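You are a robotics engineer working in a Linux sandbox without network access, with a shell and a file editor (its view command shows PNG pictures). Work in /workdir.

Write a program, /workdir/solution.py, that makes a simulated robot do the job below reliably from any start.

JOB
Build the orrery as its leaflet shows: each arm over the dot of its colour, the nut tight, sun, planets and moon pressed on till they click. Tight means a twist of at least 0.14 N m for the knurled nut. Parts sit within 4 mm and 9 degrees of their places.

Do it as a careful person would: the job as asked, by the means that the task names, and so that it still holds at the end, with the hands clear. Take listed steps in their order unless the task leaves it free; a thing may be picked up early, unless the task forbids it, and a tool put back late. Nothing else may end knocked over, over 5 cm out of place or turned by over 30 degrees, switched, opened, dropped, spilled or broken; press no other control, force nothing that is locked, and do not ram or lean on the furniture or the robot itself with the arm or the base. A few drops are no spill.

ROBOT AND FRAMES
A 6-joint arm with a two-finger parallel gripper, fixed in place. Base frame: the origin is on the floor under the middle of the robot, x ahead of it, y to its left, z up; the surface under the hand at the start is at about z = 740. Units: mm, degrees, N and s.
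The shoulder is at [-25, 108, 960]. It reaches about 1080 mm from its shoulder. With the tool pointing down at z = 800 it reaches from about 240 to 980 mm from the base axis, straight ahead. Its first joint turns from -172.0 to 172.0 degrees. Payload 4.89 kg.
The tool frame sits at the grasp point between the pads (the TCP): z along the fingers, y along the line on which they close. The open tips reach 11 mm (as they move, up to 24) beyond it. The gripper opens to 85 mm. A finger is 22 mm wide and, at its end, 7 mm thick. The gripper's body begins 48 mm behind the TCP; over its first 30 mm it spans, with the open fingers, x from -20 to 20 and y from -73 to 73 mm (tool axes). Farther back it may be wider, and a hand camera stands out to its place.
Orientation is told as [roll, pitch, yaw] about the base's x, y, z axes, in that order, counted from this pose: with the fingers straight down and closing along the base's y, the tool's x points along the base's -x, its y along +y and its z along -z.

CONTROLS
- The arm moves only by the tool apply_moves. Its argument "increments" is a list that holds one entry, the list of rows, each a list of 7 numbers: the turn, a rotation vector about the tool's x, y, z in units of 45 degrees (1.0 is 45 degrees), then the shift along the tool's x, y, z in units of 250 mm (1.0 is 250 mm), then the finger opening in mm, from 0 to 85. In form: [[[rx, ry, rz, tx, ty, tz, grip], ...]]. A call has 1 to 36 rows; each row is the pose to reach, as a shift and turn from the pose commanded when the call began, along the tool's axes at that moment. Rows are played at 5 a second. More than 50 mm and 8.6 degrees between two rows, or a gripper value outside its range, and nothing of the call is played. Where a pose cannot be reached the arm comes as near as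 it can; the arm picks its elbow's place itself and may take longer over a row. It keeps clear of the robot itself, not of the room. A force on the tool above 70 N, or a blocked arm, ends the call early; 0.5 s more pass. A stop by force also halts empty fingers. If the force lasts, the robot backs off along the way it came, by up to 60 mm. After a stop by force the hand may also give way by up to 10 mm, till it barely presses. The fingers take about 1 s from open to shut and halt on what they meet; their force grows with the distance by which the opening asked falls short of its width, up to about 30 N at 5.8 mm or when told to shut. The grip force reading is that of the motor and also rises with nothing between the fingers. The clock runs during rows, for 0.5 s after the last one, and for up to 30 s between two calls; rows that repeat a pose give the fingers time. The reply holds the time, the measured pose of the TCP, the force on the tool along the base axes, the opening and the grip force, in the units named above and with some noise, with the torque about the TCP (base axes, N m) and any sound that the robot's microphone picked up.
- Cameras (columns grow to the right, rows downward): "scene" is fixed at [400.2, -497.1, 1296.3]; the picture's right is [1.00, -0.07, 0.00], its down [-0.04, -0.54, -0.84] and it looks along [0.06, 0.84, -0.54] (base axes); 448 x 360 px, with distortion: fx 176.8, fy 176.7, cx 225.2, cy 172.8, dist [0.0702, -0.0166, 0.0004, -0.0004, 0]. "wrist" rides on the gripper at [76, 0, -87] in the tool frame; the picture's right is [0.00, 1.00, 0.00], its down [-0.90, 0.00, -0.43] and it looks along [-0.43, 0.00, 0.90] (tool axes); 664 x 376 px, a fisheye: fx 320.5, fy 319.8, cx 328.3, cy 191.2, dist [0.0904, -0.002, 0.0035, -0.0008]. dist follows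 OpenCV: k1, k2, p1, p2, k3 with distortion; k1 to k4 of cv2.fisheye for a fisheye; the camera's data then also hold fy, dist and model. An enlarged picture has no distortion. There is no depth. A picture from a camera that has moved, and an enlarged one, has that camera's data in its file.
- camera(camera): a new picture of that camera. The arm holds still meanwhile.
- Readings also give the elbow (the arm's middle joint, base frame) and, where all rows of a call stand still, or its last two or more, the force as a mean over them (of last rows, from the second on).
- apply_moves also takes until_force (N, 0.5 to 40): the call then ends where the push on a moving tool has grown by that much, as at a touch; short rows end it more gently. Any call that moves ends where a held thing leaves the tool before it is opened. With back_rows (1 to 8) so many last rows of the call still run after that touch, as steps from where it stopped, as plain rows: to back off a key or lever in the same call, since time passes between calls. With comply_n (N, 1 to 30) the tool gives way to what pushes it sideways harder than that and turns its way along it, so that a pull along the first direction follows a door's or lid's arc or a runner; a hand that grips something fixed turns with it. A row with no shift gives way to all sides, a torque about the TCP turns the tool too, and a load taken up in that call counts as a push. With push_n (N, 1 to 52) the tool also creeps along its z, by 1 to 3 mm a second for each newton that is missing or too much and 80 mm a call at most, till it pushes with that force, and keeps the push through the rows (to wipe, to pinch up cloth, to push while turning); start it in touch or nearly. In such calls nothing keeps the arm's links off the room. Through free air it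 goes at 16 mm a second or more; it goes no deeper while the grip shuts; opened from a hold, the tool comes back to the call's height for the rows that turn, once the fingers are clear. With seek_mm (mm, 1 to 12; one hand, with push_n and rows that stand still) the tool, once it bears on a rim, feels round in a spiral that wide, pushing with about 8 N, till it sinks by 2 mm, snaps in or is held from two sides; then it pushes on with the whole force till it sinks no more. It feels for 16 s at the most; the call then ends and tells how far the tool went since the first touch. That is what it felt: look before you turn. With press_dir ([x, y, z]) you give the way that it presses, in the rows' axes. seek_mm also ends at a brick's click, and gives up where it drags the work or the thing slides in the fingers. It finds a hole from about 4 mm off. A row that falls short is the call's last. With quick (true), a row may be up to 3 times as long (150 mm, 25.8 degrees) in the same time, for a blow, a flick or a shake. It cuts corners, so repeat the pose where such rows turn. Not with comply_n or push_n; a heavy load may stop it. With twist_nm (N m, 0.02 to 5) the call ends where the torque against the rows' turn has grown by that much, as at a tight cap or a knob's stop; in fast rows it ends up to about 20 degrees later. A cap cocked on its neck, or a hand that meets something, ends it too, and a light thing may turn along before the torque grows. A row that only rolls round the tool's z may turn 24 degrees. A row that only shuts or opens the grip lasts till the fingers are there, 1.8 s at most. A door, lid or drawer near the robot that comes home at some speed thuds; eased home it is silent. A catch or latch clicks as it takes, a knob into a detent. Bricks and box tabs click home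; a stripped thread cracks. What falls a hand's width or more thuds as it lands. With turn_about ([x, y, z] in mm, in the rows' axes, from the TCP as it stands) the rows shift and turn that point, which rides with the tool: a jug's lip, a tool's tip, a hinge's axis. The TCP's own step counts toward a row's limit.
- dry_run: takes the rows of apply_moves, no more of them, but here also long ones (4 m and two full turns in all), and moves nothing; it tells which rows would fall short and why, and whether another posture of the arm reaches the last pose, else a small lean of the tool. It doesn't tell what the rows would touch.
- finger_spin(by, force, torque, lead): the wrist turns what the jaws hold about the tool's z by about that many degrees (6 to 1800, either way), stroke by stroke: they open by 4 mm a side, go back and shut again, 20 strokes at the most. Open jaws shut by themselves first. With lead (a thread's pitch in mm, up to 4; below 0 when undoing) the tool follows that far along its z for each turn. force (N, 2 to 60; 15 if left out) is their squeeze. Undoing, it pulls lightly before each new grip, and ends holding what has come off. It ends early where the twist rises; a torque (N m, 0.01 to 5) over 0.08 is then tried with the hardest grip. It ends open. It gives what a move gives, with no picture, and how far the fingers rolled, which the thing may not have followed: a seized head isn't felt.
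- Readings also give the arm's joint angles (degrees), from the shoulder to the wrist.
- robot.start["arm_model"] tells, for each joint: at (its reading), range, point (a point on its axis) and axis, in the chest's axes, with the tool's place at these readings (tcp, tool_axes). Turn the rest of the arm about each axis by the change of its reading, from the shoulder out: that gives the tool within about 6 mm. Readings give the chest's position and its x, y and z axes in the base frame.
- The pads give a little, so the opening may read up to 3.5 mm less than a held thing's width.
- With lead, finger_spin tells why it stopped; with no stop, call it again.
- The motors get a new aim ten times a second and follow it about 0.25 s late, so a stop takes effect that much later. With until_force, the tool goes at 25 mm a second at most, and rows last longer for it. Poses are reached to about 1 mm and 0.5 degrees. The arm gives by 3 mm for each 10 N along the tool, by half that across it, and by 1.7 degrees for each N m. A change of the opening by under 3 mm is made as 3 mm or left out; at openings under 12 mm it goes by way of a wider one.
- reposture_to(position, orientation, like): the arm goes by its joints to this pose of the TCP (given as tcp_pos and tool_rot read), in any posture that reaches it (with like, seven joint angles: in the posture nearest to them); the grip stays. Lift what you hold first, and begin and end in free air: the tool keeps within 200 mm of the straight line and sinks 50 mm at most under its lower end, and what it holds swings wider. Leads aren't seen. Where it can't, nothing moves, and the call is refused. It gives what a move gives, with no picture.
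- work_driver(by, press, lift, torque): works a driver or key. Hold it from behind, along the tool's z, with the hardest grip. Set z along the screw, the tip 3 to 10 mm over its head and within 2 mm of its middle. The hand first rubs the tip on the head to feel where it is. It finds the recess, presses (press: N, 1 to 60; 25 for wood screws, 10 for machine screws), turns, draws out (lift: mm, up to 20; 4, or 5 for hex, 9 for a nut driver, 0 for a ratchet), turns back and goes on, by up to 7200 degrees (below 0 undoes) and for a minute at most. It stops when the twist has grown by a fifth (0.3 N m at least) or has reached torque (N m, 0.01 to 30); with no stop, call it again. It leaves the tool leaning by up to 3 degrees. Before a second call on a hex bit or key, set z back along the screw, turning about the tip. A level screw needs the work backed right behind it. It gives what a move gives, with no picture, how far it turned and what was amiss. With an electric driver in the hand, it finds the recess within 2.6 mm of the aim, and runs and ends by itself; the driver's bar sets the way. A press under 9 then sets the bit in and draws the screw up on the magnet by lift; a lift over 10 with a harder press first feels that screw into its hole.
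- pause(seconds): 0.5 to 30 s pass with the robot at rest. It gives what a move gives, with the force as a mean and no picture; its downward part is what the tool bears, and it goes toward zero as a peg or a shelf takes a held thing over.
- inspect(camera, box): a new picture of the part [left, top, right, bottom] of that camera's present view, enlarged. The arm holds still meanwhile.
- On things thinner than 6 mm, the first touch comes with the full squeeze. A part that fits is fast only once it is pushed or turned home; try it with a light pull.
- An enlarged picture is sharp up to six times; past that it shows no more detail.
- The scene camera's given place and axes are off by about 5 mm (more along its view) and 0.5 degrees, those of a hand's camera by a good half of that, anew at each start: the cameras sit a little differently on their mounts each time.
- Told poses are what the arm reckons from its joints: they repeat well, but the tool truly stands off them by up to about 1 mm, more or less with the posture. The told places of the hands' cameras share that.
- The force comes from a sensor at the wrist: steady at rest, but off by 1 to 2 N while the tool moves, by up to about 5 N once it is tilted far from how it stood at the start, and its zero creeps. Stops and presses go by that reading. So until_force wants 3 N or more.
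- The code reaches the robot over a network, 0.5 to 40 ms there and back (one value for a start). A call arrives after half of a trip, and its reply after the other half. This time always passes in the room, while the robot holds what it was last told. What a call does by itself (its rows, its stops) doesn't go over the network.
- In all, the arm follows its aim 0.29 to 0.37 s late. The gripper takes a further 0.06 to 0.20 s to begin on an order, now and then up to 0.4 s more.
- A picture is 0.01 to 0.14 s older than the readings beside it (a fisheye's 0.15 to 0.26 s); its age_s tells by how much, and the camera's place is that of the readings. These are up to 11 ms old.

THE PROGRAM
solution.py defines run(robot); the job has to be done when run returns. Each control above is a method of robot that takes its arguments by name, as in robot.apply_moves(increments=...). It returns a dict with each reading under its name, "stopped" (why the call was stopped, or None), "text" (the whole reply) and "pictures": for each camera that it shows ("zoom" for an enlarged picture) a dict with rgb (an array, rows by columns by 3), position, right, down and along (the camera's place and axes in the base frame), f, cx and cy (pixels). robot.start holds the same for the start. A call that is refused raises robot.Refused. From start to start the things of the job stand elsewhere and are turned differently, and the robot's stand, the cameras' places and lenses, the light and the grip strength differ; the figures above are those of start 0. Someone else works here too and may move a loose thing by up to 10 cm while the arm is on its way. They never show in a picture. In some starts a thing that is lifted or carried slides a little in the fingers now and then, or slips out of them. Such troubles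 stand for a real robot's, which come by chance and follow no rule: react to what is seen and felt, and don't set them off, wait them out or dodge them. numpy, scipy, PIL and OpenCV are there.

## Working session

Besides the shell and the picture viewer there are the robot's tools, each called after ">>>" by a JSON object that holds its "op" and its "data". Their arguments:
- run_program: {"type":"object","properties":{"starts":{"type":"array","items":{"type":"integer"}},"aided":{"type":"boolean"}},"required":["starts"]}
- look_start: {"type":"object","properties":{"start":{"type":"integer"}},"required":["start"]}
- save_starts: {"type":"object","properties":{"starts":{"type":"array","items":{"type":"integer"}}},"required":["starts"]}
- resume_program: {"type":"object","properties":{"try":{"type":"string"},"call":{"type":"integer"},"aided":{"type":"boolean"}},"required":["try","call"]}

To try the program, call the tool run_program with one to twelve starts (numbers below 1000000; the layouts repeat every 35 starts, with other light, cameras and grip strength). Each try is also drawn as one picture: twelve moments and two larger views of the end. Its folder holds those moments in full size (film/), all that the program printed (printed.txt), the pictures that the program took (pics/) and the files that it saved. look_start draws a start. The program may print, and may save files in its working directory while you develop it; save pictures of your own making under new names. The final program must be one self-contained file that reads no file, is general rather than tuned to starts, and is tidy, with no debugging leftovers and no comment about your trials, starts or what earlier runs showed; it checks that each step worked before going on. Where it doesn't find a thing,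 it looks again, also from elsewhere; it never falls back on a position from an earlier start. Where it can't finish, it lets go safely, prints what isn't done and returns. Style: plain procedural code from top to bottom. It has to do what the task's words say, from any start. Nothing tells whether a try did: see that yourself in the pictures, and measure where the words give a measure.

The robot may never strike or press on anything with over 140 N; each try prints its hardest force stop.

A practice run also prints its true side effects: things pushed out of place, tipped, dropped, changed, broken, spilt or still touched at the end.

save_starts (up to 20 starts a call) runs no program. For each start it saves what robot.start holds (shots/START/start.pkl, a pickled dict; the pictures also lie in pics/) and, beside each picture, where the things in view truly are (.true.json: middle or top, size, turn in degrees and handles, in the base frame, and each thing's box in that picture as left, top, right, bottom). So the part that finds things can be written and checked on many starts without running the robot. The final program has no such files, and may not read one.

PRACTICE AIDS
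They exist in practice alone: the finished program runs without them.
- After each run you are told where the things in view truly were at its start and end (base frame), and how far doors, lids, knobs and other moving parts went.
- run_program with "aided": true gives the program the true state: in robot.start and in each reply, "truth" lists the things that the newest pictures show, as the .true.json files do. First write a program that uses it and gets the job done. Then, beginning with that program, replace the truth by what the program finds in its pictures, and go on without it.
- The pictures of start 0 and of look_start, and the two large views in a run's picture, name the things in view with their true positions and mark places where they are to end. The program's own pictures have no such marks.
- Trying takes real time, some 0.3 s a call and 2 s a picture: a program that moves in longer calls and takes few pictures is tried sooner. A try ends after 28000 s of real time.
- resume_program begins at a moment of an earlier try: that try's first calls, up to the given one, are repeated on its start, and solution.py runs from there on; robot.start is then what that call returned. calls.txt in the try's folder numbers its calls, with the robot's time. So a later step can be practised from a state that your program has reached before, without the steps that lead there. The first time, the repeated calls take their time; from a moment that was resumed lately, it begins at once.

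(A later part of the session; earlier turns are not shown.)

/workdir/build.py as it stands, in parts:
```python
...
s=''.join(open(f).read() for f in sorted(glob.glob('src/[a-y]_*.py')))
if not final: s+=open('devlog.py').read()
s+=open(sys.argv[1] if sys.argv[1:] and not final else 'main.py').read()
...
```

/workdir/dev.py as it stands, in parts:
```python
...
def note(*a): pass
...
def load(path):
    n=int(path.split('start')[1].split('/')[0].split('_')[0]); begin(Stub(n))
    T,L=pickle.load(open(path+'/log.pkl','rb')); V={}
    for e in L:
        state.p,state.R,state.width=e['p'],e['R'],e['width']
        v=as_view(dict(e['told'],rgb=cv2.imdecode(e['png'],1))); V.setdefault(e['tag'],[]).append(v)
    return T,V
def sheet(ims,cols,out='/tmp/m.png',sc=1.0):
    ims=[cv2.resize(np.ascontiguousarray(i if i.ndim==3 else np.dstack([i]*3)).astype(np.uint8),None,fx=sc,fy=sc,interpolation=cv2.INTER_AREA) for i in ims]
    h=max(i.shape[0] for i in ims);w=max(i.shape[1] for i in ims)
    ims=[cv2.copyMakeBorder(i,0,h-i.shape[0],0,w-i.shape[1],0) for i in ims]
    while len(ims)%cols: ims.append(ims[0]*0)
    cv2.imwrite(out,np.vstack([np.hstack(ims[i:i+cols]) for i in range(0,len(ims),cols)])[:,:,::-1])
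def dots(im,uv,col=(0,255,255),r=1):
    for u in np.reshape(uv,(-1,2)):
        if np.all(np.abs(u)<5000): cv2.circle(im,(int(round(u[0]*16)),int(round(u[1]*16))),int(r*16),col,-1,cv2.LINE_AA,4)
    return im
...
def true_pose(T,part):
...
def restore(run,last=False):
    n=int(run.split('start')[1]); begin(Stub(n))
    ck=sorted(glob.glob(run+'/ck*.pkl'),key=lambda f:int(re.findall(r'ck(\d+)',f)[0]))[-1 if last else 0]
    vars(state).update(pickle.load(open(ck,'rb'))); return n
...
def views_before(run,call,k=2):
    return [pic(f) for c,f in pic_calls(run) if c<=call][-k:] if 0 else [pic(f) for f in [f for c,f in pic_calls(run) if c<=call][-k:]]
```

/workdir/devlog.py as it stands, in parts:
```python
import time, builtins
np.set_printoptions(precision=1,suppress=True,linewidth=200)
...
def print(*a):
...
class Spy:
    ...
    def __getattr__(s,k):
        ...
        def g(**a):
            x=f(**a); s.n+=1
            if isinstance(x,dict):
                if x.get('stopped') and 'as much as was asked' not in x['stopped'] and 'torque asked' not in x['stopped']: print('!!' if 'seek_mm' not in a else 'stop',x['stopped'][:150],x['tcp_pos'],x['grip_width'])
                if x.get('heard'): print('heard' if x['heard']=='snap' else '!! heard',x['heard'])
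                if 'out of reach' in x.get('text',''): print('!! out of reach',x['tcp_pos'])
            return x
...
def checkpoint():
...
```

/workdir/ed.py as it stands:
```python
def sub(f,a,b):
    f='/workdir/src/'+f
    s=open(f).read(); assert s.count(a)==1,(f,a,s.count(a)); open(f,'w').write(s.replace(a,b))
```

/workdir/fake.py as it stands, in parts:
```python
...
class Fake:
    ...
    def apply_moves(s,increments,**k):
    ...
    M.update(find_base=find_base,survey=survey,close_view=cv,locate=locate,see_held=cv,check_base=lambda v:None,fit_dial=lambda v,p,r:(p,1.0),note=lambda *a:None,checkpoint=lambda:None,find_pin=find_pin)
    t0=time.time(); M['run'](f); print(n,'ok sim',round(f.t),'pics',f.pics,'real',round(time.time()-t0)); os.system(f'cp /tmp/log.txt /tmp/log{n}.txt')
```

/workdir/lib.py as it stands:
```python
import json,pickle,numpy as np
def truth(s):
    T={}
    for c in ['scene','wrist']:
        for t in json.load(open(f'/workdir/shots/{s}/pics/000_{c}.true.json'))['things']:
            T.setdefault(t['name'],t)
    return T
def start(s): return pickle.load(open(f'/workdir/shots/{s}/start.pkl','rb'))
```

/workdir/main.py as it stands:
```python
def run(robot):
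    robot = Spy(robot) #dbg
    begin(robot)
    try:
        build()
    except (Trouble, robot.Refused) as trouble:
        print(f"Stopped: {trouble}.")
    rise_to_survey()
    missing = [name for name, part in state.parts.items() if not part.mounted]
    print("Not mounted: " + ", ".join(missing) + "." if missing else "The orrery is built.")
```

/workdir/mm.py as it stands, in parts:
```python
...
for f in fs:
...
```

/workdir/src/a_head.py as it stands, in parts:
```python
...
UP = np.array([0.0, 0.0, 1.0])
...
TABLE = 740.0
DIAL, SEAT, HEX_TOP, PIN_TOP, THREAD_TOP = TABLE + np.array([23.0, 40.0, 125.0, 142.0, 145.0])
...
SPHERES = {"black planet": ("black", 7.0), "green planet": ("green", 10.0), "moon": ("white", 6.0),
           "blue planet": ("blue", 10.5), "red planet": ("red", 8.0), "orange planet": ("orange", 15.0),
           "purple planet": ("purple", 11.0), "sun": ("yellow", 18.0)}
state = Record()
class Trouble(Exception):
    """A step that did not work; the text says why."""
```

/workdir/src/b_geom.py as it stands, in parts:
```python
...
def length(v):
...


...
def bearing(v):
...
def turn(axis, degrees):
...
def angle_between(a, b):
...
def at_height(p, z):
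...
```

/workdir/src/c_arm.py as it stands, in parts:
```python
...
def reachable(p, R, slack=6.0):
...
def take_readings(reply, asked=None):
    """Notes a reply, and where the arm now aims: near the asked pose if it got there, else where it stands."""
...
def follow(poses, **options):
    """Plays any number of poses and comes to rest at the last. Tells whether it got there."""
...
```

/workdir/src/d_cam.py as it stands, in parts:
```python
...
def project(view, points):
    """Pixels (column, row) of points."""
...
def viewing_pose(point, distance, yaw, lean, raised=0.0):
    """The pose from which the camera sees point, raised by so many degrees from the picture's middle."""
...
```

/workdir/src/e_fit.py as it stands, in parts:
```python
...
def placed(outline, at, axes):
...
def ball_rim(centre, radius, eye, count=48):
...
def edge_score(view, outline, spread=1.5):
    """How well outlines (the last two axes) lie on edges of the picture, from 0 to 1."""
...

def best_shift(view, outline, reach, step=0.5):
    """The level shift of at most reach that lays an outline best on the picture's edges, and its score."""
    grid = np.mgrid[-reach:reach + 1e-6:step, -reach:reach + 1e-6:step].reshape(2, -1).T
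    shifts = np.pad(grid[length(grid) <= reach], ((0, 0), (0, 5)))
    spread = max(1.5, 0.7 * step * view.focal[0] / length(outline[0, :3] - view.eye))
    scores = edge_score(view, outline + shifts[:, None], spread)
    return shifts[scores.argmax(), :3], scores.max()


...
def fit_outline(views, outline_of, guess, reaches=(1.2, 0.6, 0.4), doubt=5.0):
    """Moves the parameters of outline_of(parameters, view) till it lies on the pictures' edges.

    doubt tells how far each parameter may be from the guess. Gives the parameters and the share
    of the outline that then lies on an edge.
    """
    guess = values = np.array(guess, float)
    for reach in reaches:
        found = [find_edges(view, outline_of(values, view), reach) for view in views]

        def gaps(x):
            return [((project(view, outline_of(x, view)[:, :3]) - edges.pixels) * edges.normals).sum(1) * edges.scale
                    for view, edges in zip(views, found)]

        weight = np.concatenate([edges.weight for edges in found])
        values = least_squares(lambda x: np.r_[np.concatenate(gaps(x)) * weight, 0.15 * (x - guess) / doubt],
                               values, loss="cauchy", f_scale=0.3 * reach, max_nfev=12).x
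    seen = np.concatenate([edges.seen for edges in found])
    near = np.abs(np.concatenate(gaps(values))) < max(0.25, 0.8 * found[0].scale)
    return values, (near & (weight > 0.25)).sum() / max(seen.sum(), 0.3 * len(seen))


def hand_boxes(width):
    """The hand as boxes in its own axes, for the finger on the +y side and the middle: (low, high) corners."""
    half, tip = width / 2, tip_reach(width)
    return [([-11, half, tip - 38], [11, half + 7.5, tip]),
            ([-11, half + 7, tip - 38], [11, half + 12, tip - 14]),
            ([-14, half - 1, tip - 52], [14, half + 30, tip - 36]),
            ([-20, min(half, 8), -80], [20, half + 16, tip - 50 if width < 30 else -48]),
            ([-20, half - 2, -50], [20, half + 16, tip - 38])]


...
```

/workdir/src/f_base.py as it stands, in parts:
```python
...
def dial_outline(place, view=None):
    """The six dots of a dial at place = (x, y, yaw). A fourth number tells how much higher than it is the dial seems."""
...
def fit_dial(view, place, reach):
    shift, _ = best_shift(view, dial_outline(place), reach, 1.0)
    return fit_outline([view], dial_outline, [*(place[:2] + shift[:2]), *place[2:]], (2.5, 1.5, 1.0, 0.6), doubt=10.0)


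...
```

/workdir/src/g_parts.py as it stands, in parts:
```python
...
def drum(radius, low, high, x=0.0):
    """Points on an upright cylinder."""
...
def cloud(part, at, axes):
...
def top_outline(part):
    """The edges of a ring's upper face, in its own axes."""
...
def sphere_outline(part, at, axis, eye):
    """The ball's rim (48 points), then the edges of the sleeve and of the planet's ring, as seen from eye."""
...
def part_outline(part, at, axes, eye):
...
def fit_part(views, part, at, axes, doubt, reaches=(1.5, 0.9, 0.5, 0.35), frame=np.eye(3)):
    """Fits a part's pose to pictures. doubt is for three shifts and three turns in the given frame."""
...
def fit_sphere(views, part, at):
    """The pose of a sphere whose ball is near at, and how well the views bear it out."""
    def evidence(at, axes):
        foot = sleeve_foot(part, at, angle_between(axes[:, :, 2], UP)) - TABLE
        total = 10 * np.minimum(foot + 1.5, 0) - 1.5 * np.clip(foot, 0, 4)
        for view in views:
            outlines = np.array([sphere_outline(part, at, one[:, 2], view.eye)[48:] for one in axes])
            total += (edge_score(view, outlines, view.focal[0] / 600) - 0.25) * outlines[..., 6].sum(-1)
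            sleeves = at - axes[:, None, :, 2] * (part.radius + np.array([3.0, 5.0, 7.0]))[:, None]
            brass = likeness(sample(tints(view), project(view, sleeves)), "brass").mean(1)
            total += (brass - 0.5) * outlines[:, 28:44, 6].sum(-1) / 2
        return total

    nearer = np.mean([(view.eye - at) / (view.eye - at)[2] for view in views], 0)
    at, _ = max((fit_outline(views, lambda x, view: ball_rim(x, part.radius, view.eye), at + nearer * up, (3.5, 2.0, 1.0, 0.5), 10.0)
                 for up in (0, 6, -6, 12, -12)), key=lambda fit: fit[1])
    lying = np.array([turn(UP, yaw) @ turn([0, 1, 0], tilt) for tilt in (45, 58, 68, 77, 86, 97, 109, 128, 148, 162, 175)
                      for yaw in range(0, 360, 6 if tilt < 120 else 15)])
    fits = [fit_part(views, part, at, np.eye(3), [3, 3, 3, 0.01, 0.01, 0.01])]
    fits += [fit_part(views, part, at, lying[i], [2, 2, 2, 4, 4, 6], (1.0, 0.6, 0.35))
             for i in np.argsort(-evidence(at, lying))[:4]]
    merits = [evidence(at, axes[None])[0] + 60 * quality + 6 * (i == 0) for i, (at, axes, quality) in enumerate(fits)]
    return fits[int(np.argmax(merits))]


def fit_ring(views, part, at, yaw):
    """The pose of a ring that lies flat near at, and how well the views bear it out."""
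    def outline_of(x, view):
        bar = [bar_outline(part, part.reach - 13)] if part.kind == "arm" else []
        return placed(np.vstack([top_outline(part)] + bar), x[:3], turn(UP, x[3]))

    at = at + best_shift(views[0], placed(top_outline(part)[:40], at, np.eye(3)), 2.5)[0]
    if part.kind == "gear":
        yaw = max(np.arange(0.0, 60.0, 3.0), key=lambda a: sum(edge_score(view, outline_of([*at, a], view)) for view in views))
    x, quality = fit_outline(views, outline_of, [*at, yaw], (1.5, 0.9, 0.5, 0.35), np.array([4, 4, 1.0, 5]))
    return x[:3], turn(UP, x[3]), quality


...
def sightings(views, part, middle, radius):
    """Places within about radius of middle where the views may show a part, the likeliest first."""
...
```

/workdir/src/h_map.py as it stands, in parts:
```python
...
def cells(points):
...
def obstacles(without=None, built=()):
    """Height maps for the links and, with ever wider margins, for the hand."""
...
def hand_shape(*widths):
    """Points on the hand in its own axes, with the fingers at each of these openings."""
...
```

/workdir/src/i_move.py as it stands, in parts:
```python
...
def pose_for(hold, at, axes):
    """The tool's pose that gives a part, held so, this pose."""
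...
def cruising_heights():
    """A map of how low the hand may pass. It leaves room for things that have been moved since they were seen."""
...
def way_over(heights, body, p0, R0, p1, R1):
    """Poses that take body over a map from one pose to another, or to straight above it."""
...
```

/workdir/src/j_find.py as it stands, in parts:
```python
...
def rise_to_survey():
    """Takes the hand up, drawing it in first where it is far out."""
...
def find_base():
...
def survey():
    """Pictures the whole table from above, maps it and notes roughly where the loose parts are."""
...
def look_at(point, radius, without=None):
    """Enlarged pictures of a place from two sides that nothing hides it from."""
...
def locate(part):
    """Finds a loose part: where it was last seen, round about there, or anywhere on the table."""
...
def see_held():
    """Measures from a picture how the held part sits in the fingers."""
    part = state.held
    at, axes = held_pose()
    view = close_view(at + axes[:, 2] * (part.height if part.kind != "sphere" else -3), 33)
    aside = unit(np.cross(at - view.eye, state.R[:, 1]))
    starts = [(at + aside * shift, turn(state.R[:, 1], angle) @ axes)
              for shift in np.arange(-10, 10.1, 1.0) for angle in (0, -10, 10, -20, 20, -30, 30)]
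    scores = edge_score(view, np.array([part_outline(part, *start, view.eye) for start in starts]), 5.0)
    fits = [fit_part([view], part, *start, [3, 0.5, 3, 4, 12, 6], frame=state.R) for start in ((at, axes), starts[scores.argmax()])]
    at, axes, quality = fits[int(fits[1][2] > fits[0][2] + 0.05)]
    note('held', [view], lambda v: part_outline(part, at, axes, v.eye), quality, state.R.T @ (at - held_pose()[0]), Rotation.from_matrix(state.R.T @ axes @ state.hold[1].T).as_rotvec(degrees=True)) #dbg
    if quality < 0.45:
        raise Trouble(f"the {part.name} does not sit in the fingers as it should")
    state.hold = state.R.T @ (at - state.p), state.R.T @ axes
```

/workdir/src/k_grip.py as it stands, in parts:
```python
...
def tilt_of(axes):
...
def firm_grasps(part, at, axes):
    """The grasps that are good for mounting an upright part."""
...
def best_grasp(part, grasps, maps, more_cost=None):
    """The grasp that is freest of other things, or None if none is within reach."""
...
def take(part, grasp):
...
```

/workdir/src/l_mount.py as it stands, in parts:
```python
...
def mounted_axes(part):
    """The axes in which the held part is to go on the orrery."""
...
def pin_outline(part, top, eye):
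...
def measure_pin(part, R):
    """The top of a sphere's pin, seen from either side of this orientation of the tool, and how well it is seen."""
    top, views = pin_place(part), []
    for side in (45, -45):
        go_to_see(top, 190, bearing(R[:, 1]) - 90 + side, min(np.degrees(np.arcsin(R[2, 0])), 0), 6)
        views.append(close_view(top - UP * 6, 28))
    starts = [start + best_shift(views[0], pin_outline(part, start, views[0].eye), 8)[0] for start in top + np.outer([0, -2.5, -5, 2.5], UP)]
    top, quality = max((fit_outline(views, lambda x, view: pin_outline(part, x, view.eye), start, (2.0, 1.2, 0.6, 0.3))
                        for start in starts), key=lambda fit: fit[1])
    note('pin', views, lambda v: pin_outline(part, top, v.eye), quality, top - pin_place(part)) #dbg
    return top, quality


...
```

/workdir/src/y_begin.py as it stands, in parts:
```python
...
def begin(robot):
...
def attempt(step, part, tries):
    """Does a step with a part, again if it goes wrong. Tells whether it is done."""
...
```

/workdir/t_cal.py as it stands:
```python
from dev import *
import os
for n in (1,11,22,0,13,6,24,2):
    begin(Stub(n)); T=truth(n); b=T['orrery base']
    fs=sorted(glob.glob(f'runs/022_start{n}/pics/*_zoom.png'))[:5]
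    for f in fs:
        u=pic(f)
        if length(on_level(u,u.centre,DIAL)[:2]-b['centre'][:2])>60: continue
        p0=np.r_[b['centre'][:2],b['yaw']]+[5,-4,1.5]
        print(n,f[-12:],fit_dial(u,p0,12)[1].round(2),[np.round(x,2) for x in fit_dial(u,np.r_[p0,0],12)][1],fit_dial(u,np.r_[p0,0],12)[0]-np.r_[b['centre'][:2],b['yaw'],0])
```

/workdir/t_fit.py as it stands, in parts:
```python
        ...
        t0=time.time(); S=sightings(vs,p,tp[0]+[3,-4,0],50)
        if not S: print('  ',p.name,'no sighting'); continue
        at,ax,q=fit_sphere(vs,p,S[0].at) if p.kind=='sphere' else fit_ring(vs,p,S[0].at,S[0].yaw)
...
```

```bash
cd /workdir && python - <<'E'
from ed import sub
sub('g_parts.py','''    nearer = np.mean([(view.eye - at) / (view.eye - at)[2] for view in views], 0)
    at, _ = max((fit_outline(views, lambda x, view: ball_rim(x, part.radius, view.eye), at + nearer * up, (3.5, 2.0, 1.0, 0.5), 10.0)
                 for up in (0, 6, -6, 12, -12)), key=lambda fit: fit[1])
''','''    at, _ = fit_anywhere(views, lambda x, view: ball_rim(x, part.radius, view.eye), at,
                         np.arange(max(TABLE + part.radius - 1 - at[2], -26), 27, 2.0), 0.3 * part.radius + 3)
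''')
sub('e_fit.py','''def best_shift(view, outline, reach, step=0.5):
    """The level shift of at most reach that lays an outline best on the picture's edges, and its score."""
    grid = np.mgrid[-reach:reach + 1e-6:step, -reach:reach + 1e-6:step].reshape(2, -1).T
    shifts = np.pad(grid[length(grid) <= reach], ((0, 0), (0, 5)))
    spread = max(1.5, 0.7 * step * view.focal[0] / length(outline[0, :3] - view.eye))
    scores = edge_score(view, outline + shifts[:, None], spread)
    return shifts[scores.argmax(), :3], scores.max()
''','''def best_shift(views, outline_of, reach, step=0.5):
    """The level shift of at most reach that lays outline_of(view) best on the pictures' edges, and its score."""
    grid = np.mgrid[-reach:reach + 1e-6:step, -reach:reach + 1e-6:step].reshape(2, -1).T
    shifts, scores = np.pad(grid[length(grid) <= reach], ((0, 0), (0, 5))), 0
    for view in views:
        outline = outline_of(view)
        spread = max(1.5, 0.7 * step * view.focal[0] / length(outline[0, :3] - view.eye))
        scores = scores + edge_score(view, outline + shifts[:, None], spread)
    return shifts[scores.argmax(), :3], scores.max()
''')
sub('e_fit.py','''def hand_boxes(width):''','''def fit_anywhere(views, outline_of, at, rises, reach):
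    """Fits the place of outline_of(place, view), searching about the line of sight to at, at these heights over it."""
    sight, starts = np.mean([(view.eye - at) / (view.eye - at)[2] for view in views], 0), []
    for start in at + np.outer(rises, sight):
        shift, score = best_shift(views, lambda view: outline_of(start, view), reach, reach / 11)
        starts.append((start + shift, score))
    starts = sorted(starts, key=lambda start: -start[1])[:4]
    return max((fit_outline(views, outline_of, start, (1.5, 0.9, 0.5, 0.35)) for start, _ in starts), key=lambda fit: fit[1])


def hand_boxes(width):''')
sub('f_base.py','best_shift(view, dial_outline(place), reach, 1.0)','best_shift([view], lambda _: dial_outline(place), reach, 1.0)')
sub('g_parts.py','best_shift(views[0], placed(top_outline(part)[:40], at, np.eye(3)), 2.5)[0]','best_shift(views[:1], lambda _: placed(top_outline(part)[:40], at, np.eye(3)), 2.5)[0]')
sub('l_mount.py','''    starts = [start + best_shift(views[0], pin_outline(part, start, views[0].eye), 8)[0] for start in top + np.outer([0, -2.5, -5, 2.5], UP)]
    top, quality = max((fit_outline(views, lambda x, view: pin_outline(part, x, view.eye), start, (2.0, 1.2, 0.6, 0.3))
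                        for start in starts), key=lambda fit: fit[1])
''','''    top, quality = fit_anywhere(views, lambda x, view: pin_outline(part, x, view.eye), top, np.arange(-6, 7.0), 8)
''')
E
cat > t_ball.py <<'E'
from dev import *
for run in sys.argv[1:]:
    n=restore(run); T=truth(n); first=set(); last=None
    for l in open(run+'/log.txt'):
        m=re.match(r'(\d+) see ([a-z ]+) ([\d.]+) \[(.*?)\] ?([\d.]*)',l)
        if l.split()[1]=='take': first.add(' '.join(l.split()[2:4]).replace(' cost',''))
        if not m or m[1]==last: continue
        last=m[1]; name=m[2]; old=np.array(m[4].split(),float)
        if name in SPHERES:
            part=state.parts[name]; V=views_before(run,int(m[1])); tp=true_pose(T,part)
            if tp and name not in first and length(tp[0]-old)<12: ref=tp[0]; tl=tilt_of(tp[1]); tag='T'
            elif float(m[3])>0.8: ref=old; tl=float(m[5]); tag='o'
            else: continue
            S=[s for s in sightings(V,part,at_height(ref,750),50) if length(s.at[:2]-ref[:2])<14]
            if not S: print(n,m[1],name,'no sighting'); continue
            t=time.time(); at,axes,q=fit_sphere(V,part,S[0].at)
            if length(at-ref)>1.6 or abs(tilt_of(axes)-tl)>8 or q<0.75 or float(m[3])<0.7: print(n,m[1],name,tag,'old %s new %.2f'%(m[3],q),at-ref,'%.0f %.0f'%(tl,tilt_of(axes)),'%.1fs'%(time.time()-t))
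E
(python t_ball.py runs/022_start{0,2,13} > /tmp/a.txt 2>&1 &  python t_ball.py runs/022_start{6,24} runs/019_start{0,2,13} > /tmp/b.txt 2>&1; wait); cat /tmp/a.txt /tmp/b.txt | tail -40
```

```text
0 74 orange planet T old 0.33 new 0.42 [-1.68  2.24 -3.16] 77 77 1.2s
0 90 orange planet T old 0.33 new 0.41 [-2.99  2.88 -2.47] 77 85 1.4s
0 130 orange planet T old 0.74 new 0.74 [-0.59  0.63 -0.88] 77 77 1.5s
0 194 blue planet T old 0.95 new 0.96 [-1.94 -0.27 -1.22] 76 76 1.5s
0 248 black planet T old 0.70 new 0.70 [-0.1   0.5  -0.76] 85 86 1.2s
0 266 blue planet T old 0.91 new 0.90 [-2.18 -0.1  -1.13] 76 76 1.5s
2 50 sun T old 0.82 new 0.81 [-0.01  0.75 -0.57] 64 0 1.2s
2 60 orange planet T old 0.57 new 0.82 [-0.28 -0.01 -0.28] 77 77 1.5s
2 70 orange planet T old 0.42 new 0.84 [-0.11 -0.13 -0.66] 77 77 1.4s
2 74 orange planet T old 0.48 new 0.95 [ 0.04 -0.09 -0.86] 77 77 1.5s
2 79 orange planet T old 0.55 new 0.82 [-0.37  0.12 -0.73] 77 77 1.3s
2 119 orange planet T old 0.53 new 0.85 [-0.04  0.1  -0.68] 77 77 1.1s
2 168 blue planet T old 0.74 new 0.72 [-0.43  0.38 -1.16] 76 79 1.2s
2 336 orange planet T old 0.51 new 0.91 [-0.42  0.   -0.47] 77 77 1.2s
2 377 orange planet T old 0.45 new 0.90 [-0.07  0.19 -0.69] 77 78 1.2s
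2 395 orange planet T old 0.45 new 0.84 [-0.16  0.26 -0.54] 77 77 1.3s
13 81 purple planet T old 0.84 new 0.85 [-4.61 -9.22 -0.39] 76 76 1.7s
13 204 moon T old 0.96 new 0.97 [-0.74 -0.78 -1.31] 88 87 1.2s
13 279 black planet T old 0.67 new 0.67 [ 0.46 -0.84 -1.86] 85 87 1.4s
6 55 purple planet T old 0.68 new 0.26 [-0.46  1.49  7.68] 0 66 1.8s
6 59 orange planet T old 0.99 new 0.98 [-8.24  3.93 -0.71] 77 77 1.2s
6 192 black planet T old 0.71 new 0.67 [ 1.1   0.18 -0.89] 85 90 1.2s
24 236 black planet T old 0.68 new 0.65 [ 0.03 -0.09 -0.77] 0 0 1.3s
Traceback (most recent call last):
  File "/workdir/t_ball.py", line 3, in <module>
    n=restore(run); T=truth(n); first=set(); last=None
  File "/workdir/dev.py", line 46, in restore
    ck=sorted(glob.glob(run+'/ck*.pkl'),key=lambda f:int(re.findall(r'ck(\d+)',f)[0]))[-1 if last else 0]
       ~~~~~~~~~~~~~~~~~~~~~~~~~~~~~~~~~~~~~~~~~~~~~~~~~~~~~~~~~~~~~~~~~~~~~~~~~~~~~~~^^^^^^^^^^^^^^^^^^^
IndexError: list index out of range
```

```bash
cd /workdir && grep -h "see sun\|sun" runs/022_start2/log.txt | head -8 | cut -c1-100; cat > t_one.py <<'E'
from dev import *
ims=[]
for a in sys.argv[1:]:
    run,call,name=a.split(':'); run='runs/'+run; name=name if name in ('sun','moon') else name+' planet'
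    n=restore(run); part=state.parts[name]; ref,ax=true_pose(truth(n),part); V=views_before(run,int(call))
    S=[s for s in sightings(V,part,at_height(ref,750),50) if length(s.at[:2]-ref[:2])<14]
    at,axes,q=fit_sphere(V,part,S[0].at); print(a,ref,tilt_of(ax),S[0].at,at,tilt_of(axes),q)
    for v in V:
        u=project(v,ref).astype(int); o=part_outline(part,at,axes,v.eye); im=dots(v.rgb.copy(),project(v,o[o[:,6]>0,:3]),r=1.3); h=150
        ims+=[im[max(u[1]-h,0):u[1]+h,max(u[0]-h,0):u[0]+h]]
sheet(ims,6,sc=0.7)
E
python t_one.py 022_start0:74:orange 022_start6:55:purple 022_start2:50:sun
```

```text
44 survey sun [690.9 183.4 767.2]
50 see sun 0.82 [691.4 182.3 766.5] 0.00
50 ready? sun  56.7 33.6
114 survey sun [690.9 183.4 767.2]
305 see sun 0.90 [691.3 182.7 767.1] 64.26
305 ready? sun lying 79.5 22.8
305 take sun cost 22.8 lean 0 56.95 [689.  175.3 782.2]
309 set down sun cost 0.6 [566.9  59.4 759.2]
022_start0:74:orange [883.42  -2.92 766.06] 77.0 [883.42   0.08 753.5 ] [881.74  -0.68 762.9 ] 77.14274316196723 0.42142857142857143
022_start6:55:purple [795.  149.  759.7] 0.0 [796.  148.  760.9] [794.54 150.49 767.38] 66.40082781659363 0.26104417670682734
022_start2:50:sun [691.37 181.54 767.06] 64.0 [690.37 183.54 767.2 ] [691.37 182.29 766.49] 8.210888125911978e-05 0.8114754098360656
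```

View /tmp/m.png

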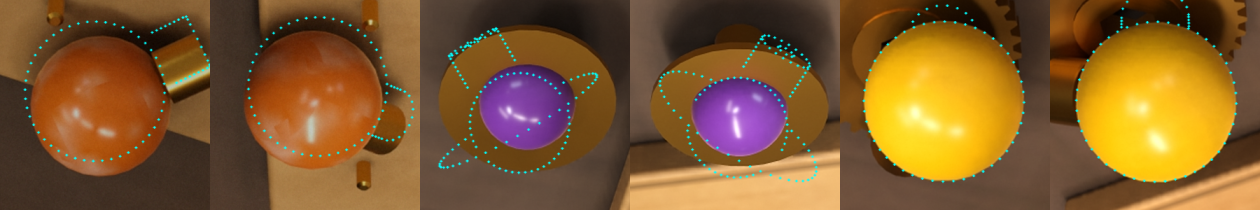

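```bash
cd /workdir && cat > t_x.py <<'E'
from dev import *
run='runs/022_start0'; n=restore(run); part=state.parts['orange planet']; V=views_before(run,74)
at=np.array([883.42,0.08,753.5]); sight=np.mean([(v.eye-at)/(v.eye-at)[2] for v in V],0); print(sight,[(v.eye-at) for v in V])
for up in range(0,24,3):
    s=at+sight*up; sh,sc=best_shift(V,lambda v: ball_rim(s,15,v.eye),7.5,.68); print(up,s+sh,round(sc,2))
print(fit_anywhere(V,lambda x,v: ball_rim(x,15,v.eye),at,np.arange(.5,27,2),7.5))
E
python t_x.py
```

```text
[-0.26  0.75  1.  ] [array([ 67.34, 159.49, 230.63]), array([-154.45,  154.77,  190.11])]
0 [887.48  -6.06 753.5 ] 0.53
3 [885.34  -4.48 756.5 ] 0.55
6 [881.16  -1.54 759.5 ] 0.64
9 [881.74   0.72 762.5 ] 0.63
12 [879.6    2.29 765.5 ] 0.63
15 [876.78   4.55 768.5 ] 0.53
18 [878.04   6.81 771.5 ] 0.45
21 [875.22   9.07 774.5 ] 0.39
(array([881.29,  -0.35, 763.43]), np.float64(0.28125))
```

```bash
cd /workdir && python - <<'E'
from ed import sub
s=open('src/g_parts.py').read()
a=s.index("    at, _ = fit_anywhere(views, lambda x, view: ball_rim"); b=s.index("    merits = [evidence")
s=s[:a]+'''    def rim(x, view):
        return ball_rim(x, part.radius, view.eye)

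    rises, reach = np.arange(max(TABLE + part.radius - 1 - at[2], -26), 27, 2.0), max(part.radius, 7.0)
    centres = [fit_anywhere(views, rim, at, rises, reach)[0]]
    standing = centres[0]
    if part.brim:
        centres.append(fit_outline(views, rim, at, (3.5, 2.0, 1.0, 0.5), 10.0)[0])
        standing = fit_anywhere(views, lambda x, view: sphere_outline(part, x, UP, view.eye), at, rises, 7.0)[0]
    lying = np.array([turn(UP, yaw) @ turn([0, 1, 0], tilt) for tilt in (45, 58, 68, 77, 86, 97, 109, 128, 148, 162, 175)
                      for yaw in range(0, 360, 6 if tilt < 120 else 15)])
    fits = [fit_part(views, part, standing, np.eye(3), [3, 3, 3, 0.01, 0.01, 0.01])]
    fits += [fit_part(views, part, centre, lying[i], [2, 2, 2, 4, 4, 6], (1.0, 0.6, 0.35))
             for centre in centres for i in np.argsort(-evidence(centre, lying))[:4]]
'''+s[b:]
open('src/g_parts.py','w').write(s)
sub('e_fit.py','reach, reach / 11)','reach, reach / 13)')
E
(python t_ball.py runs/022_start{0,2} > /tmp/a.txt 2>&1 &  python t_ball.py runs/022_start{13,6,24} > /tmp/b.txt 2>&1; wait); cat /tmp/a.txt /tmp/b.txt | grep -v "^2 .*orange.*new 0.[89]" | tail -40
```

```text
0 74 orange planet T old 0.33 new 0.79 [-1.25  0.27 -0.73] 77 77 1.4s
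0 90 orange planet T old 0.33 new 0.92 [-1.24  0.18 -0.79] 77 79 1.2s
0 130 orange planet T old 0.74 new 0.74 [-0.6   0.62 -0.88] 77 77 1.4s
0 194 blue planet T old 0.95 new 0.97 [-1.91 -0.28 -1.24] 76 76 1.5s
0 248 black planet T old 0.70 new 0.72 [-0.09  0.49 -0.77] 85 86 1.2s
0 266 blue planet T old 0.91 new 0.92 [-2.17 -0.1  -1.14] 76 76 1.4s
2 50 sun T old 0.82 new 0.82 [-0.01  0.75 -0.56] 64 0 1.4s
2 168 blue planet T old 0.74 new 0.72 [-0.43  0.38 -1.15] 76 78 1.4s
13 81 purple planet T old 0.84 new 0.85 [-4.61 -9.21 -0.41] 76 76 4.3s
13 204 moon T old 0.96 new 0.97 [-0.74 -0.79 -1.3 ] 88 87 1.2s
13 279 black planet T old 0.67 new 0.66 [ 0.45 -0.85 -1.88] 85 87 1.6s
6 55 purple planet T old 0.68 new 0.68 [0.97 0.16 0.13] 0 0 4.0s
6 59 orange planet T old 0.99 new 0.99 [-8.24  3.93 -0.71] 77 77 1.2s
6 192 black planet T old 0.71 new 0.70 [ 1.11  0.17 -0.91] 85 90 1.4s
24 236 black planet T old 0.68 new 0.66 [ 0.04 -0.08 -0.77] 0 0 1.4s
```

```bash
cd /workdir && awk '$1>=355 && $1<=395' runs/022_start13/log.txt | cut -c1-100; python mm.py 6 0.55 runs/022_start13/n0173_held.jpg runs/022_start13/n0193_held.jpg runs/022_start13/n0286_held.jpg runs/022_start13/n0304_held.jpg runs/022_start13/n0363_held.jpg runs/022_start13/n0378_held.jpg
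```

```text
355 see purple arm 0.84 [525.8 340.9 739.2] 0.00
355 ready? purple arm  1.5 1000.0
355 take purple arm cost 1.5 lean 24 37.00 [532.  333.4 768.2]
358 width 26.00 26.00
359 mount plan purple arm 0.68
361 see dial 0.90 [-0.5 -0.2  0. ]
363 see held 0.74 [ 4.7 -1.2 -3.3] [8.5 3.9 1.1]
364 see dial again 0.80 [-0.3  0.8  0.1]
367 enter 0.97 [-1.4  1.2  3.3]
369 enter 0.83 [-1.6  0.7  4.7]
371 enter -2.56 [-2.6  0.6  2.6]
373 enter -2.02 [-2.   0.4  3.2]
375 enter -2.38 [-1.8 -0.3  3.4]
375 Purple arm: the purple arm did not go on the column.
375 set down purple arm cost 10.2 [494.5 326.3 740. ]
378 see held 1.00 [-1.6  1.8  4. ] [-6.5  7.3 -0.6]
380 touch [ 0.5 -0.2 -0.9]
385 see purple arm 0.92 [494.6 323.9 739. ] 0.00
385 ready? purple arm  1.3 1000.0
385 take purple arm cost 1.3 lean 24 37.00 [490.6 332.8 768.2]
388 width 26.00 26.00
389 mount plan purple arm 0.75
391 see dial 0.83 [ 0.8 -0.3 -0. ]
393 see held 0.98 [ 1.5  0.6 -0.1] [ 0.5 -0.1 -0. ]
394 see dial again 0.74 [-0.3  0.5 -0. ]
```

View /tmp/m.png

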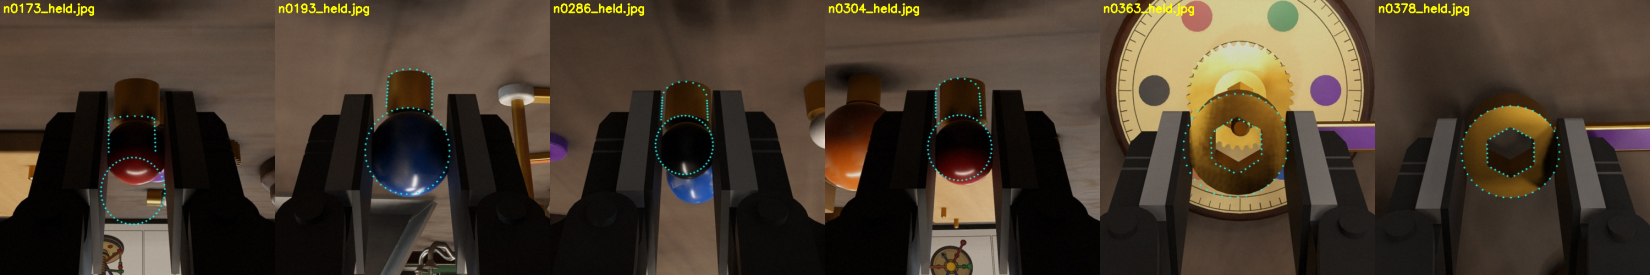

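```bash
cd /workdir && python - <<'E'
from ed import sub
sub('e_fit.py','''        weight = np.concatenate([edges.weight for edges in found])
        values = least_squares(lambda x: np.r_[np.concatenate(gaps(x)) * weight, 0.15 * (x - guess) / doubt],
                               values, loss="cauchy", f_scale=0.3 * reach, max_nfev=12).x
''','''        def costs(x):
            off = np.concatenate(gaps(x)) * weight / (0.3 * reach)
            return np.r_[0.3 * reach * np.sign(off) * np.sqrt(np.log1p(off ** 2)), 0.15 * (x - guess) / doubt]

        weight = np.concatenate([edges.weight for edges in found])
        values = least_squares(costs, values, max_nfev=12).x
''')
sub('j_find.py','''    fits = [fit_part([view], part, *start, [3, 0.5, 3, 4, 12, 6], frame=state.R) for start in ((at, axes), starts[scores.argmax()])]
    at, axes, quality = fits[int(fits[1][2] > fits[0][2] + 0.05)]
''','''    fits = [fit_part([view], part, *start, [2, 0.5, 2, 3, 5, 4], frame=state.R) for start in ((at, axes), starts[scores.argmax()])]
    fits.append(fit_part([view], part, at, axes, [1, 0.3, 0.2, 0.4, 0.4, 0.8], frame=state.R))
    merits = [quality - 0.03 * max(length(place - at) - 2, 0) - 0.01 * max(angle_between(turned[:, 2], axes[:, 2]) - 3, 0)
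              for place, turned, quality in fits]
    print('held fits', np.array(merits) * 100) #dbg
    at, axes, quality = fits[np.argmax(np.add(merits, [0.04, 0, 0]))]
''')
sub('j_find.py','if quality < 0.45:\n        raise Trouble(f"the {part.name} does not sit','if quality < (0.33 if part.kind == "sphere" else 0.45):\n        raise Trouble(f"the {part.name} does not sit')
s=open('devlog.py').read()
s=s.replace("            if isinstance(x,dict):\n","            if k in ('inspect','camera'):\n                with open('poses.pkl','ab') as fh: pickle.dump((s.n,state.p,state.R,state.width,getattr(state,'hold',None),getattr(state.held,'name',None),getattr(state,'base',None)),fh)\n            if isinstance(x,dict):\n").replace('import time, builtins','import time, builtins, pickle')
open('devlog.py','w').write(s)
E
for f in runs/0{11,19,22}_*/log.txt; do grep -B3 "no longer in the f" $f 2>/dev/null| cut -c1-125 | sed "s|^|$(echo $f | cut -c6-16) |"; done | grep -v "ready?\|width"; (python t_ball.py runs/022_start{0,2} > /tmp/a.txt 2>&1 &  python t_ball.py runs/022_start{13,6,24} > /tmp/b.txt 2>&1; wait); cat /tmp/a.txt /tmp/b.txt | grep -v "^2 .*orange.*new 0.[89]" | cut -c1-70| tail -40; python t_cal.py | awk '{print $4}' | tr '\n' ' '
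```

```text
022_start24 364 mount plan orange arm 1.21
022_start24 365 !! stopped in row 13: the held thing left the tool; the commanded pose is now the measured one [716.9, 236.1, 957.0] 0.00
022_start24 365 !! heard thud
022_start24 365 Orange arm: the orange arm is no longer in the fingers.
022_start6/ 414 spin 878.95 the grip shut on nothing
022_start6/ 418 see pin 0.44 [0.8 1.5 1.8]
022_start6/ 421 undo 880.15 None 12.80
022_start6/ 422 Nut: the nut is no longer in the fingers.
0 74 orange planet T old 0.33 new 0.83 [-1.26  0.28 -0.71] 77 77 1.9s
0 90 orange planet T old 0.33 new 0.91 [-1.23  0.18 -0.79] 77 79 1.5s
0 130 orange planet T old 0.74 new 0.74 [-0.59  0.62 -0.9 ] 77 77 1.7s
0 194 blue planet T old 0.95 new 0.97 [-1.93 -0.28 -1.23] 76 76 1.6s
0 248 black planet T old 0.70 new 0.72 [-0.1   0.49 -0.77] 85 86 1.4s
0 266 blue planet T old 0.91 new 0.91 [-2.18 -0.09 -1.13] 76 76 1.9s
2 50 sun T old 0.82 new 0.82 [-0.01  0.76 -0.55] 64 0 1.6s
2 168 blue planet T old 0.74 new 0.74 [-0.42  0.39 -1.15] 76 78 1.5s
13 81 purple planet T old 0.84 new 0.85 [-4.61 -9.21 -0.41] 76 76 5.3s
13 204 moon T old 0.96 new 0.97 [-0.75 -0.78 -1.31] 88 88 1.6s
13 279 black planet T old 0.67 new 0.65 [ 0.45 -0.87 -1.82] 85 87 1.7s
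6 55 purple planet T old 0.68 new 0.67 [0.97 0.14 0.12] 0 0 4.8s
6 59 orange planet T old 0.99 new 0.98 [-8.24  3.93 -0.7 ] 77 77 1.4s
6 192 black planet T old 0.71 new 0.69 [ 1.11  0.16 -0.94] 85 90 1.6s
24 236 black planet T old 0.68 new 0.66 [ 0.04 -0.09 -0.77] 0 0 1.6s
0.89 0.89 0.89 0.9 0.89 0.9 0.91 0.92 0.93 0.85 0.94 0.95 0.96 0.96 0.89 0.88 0.9 0.94 0.92 0.97 0.91 0.88 1.0 0.92 0.98 0.99 0.88 0.93 0.87 0.9 0.94 1.0 0.94 0.89 
```

```bash
cd /workdir && cat build.py | head -30; cat > m_drop.py <<'E'
def run(robot):
    robot = Spy(robot)
    begin(robot)
    find_base(); survey(); checkpoint()
    rng = np.random.default_rng(int(abs(state.base[0] * 10)))
    rings = [p for p in state.parts.values() if p.kind != "sphere"]
    k = int(rng.integers(0, 4))
    for part in rings[:k]:
        if not attempt(mount_ring, part, 2): break
    def drop(part):
        locate(part)
        take(part, best_grasp(part, firm_grasps(part, part.at, part.axes), obstacles(part)))
        dial = at_height(state.base, DIAL)
        R = pose_for(state.hold, part.at, mounted_axes(part))[1]
        p1, R1 = viewing_pose(dial, 315, bearing(R[:, 1]) - 90, 0, 18)
        if not reachable(p1, R1): p1, R1 = at_height(dial, 950), R
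        body = np.vstack([hand_shape(26), cloud(part, *state.hold)])
        way = way_over(cruising_heights(), body, *state.aim, p1, R1)
        n = int(rng.integers(3, len(way) + 1))
        if n > 30: follow(way[:n - 10]); way = way[n - 10:]; n = 10
        p0, R0 = state.aim
        rows = [[*Rotation.from_matrix(R0.T @ R).as_rotvec(degrees=True) / 45, *R0.T @ (p - p0) / 250, 0 if i < n - 2 else 45] for i, (p, R) in enumerate(way[:n] + way[n - 1:n] * 4)]
        state.held = None; state.grip = 45
        take_readings(robot.apply_moves(increments=[np.array(rows).tolist()]))
        at = at_height(state.p, TABLE + 10); part.at = None
        robot.pause(seconds=2)
        name = {'gear': 'gear wheel', 'nut': 'knurled nut'}.get(part.name, part.name)
        views = look_at(at, 200)
        r = robot.camera(camera="wrist")
        t = [t for t in r['truth'] if t['name'] == name] if isinstance(r['truth'], list) else [r['truth'].get(name)]
        print('drop', part.name, state.p, at - at_height(state.base, 0), t)
        note('drop wide ' + part.name, views, None)
        if t and t[0]:
            views = look_at(np.array(t[0].get('centre', t[0].get('middle'))), 40 + getattr(part, 'reach', 0) / 2)
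            note('drop close ' + part.name, views, None)
            lo, hi = np.array(t[0].get('centre', t[0].get('middle'))), t[0]
            state.clutter[cells(lo + drum(20 + getattr(part, 'reach', 0) / 2, 0, 1))] = 800
    for part in rings[k:]:
        if not part.mounted: attempt(drop, part, 1)
    checkpoint()
    rise_to_survey()
E
python build.py m_drop.py; python - <<'E'
from lib import *
import json,glob
print(json.dumps(json.load(open(glob.glob('/workdir/shots/0/pics/*wrist*.true.json')[0])))[:700])
E
```

```text
"""build.py [final|main.py]: src/[a-y]_*.py (+ devlog) + main.py -> solution.py"""
import sys,glob
final=sys.argv[1:]==['final']
s=''.join(open(f).read() for f in sorted(glob.glob('src/[a-y]_*.py')))
if not final: s+=open('devlog.py').read()
s+=open(sys.argv[1] if sys.argv[1:] and not final else 'main.py').read()
if final: s=''.join(l for l in s.splitlines(True) if not l.rstrip().endswith('#dbg'))
open('solution.py','w').write(s)
{"time_s": 0.0, "things": [{"name": "orrery base", "centre": [776.0, 249.0, 812.0], "size": [156.0, 156.0, 145.0], "yaw": -34.0, "tilt": 0, "foot_top_z": [740.0, 885.0], "box": [205, 251, 254, 317]}, {"name": "gear wheel", "centre": [683.0, 10.0, 745.0], "size": [54.0, 54.0, 10.0], "yaw": -117.0, "tilt": 0, "foot_top_z": [740.0, 750.0], "box": [81, 225, 105, 252]}, {"name": "purple arm", "centre": [672.0, 343.0, 786.0], "size": [166.0, 26.0, 92.0], "yaw": 32.0, "tilt": 0, "foot_top_z": [740.0, 832.0], "box": [218, 201, 285, 306]}, {"name": "orange arm", "centre": [481.0, 239.0, 780.0], "size": [146.0, 26.0, 80.0], "yaw": -47.0, "tilt": 0, "foot_top_z": [740.0, 820.0], "box": [129, 94, 209, 1
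```

```bash
cd /workdir && grep -rhn "truth" runs/010_start0/solution.py | head -3; python - <<'E'
s=open('m_drop.py').read()
s=s.replace("""        t = [t for t in r['truth'] if t['name'] == name] if isinstance(r['truth'], list) else [r['truth'].get(name)]
""","""        things = lambda r: r['truth']['things'] if isinstance(r['truth'], dict) else r['truth']
        t = [t for t in things(r) if t['name'] == name] or [t for t in things(robot.camera(camera="scene")) if t['name'] == name]
""")
open('m_drop.py','w').write(s)
E
python build.py m_drop.py
```

```text
283:    T={t['name']:t for t in robot.start['truth']}
285:        for t in r.get('truth',[]): T[t['name']]=t
```

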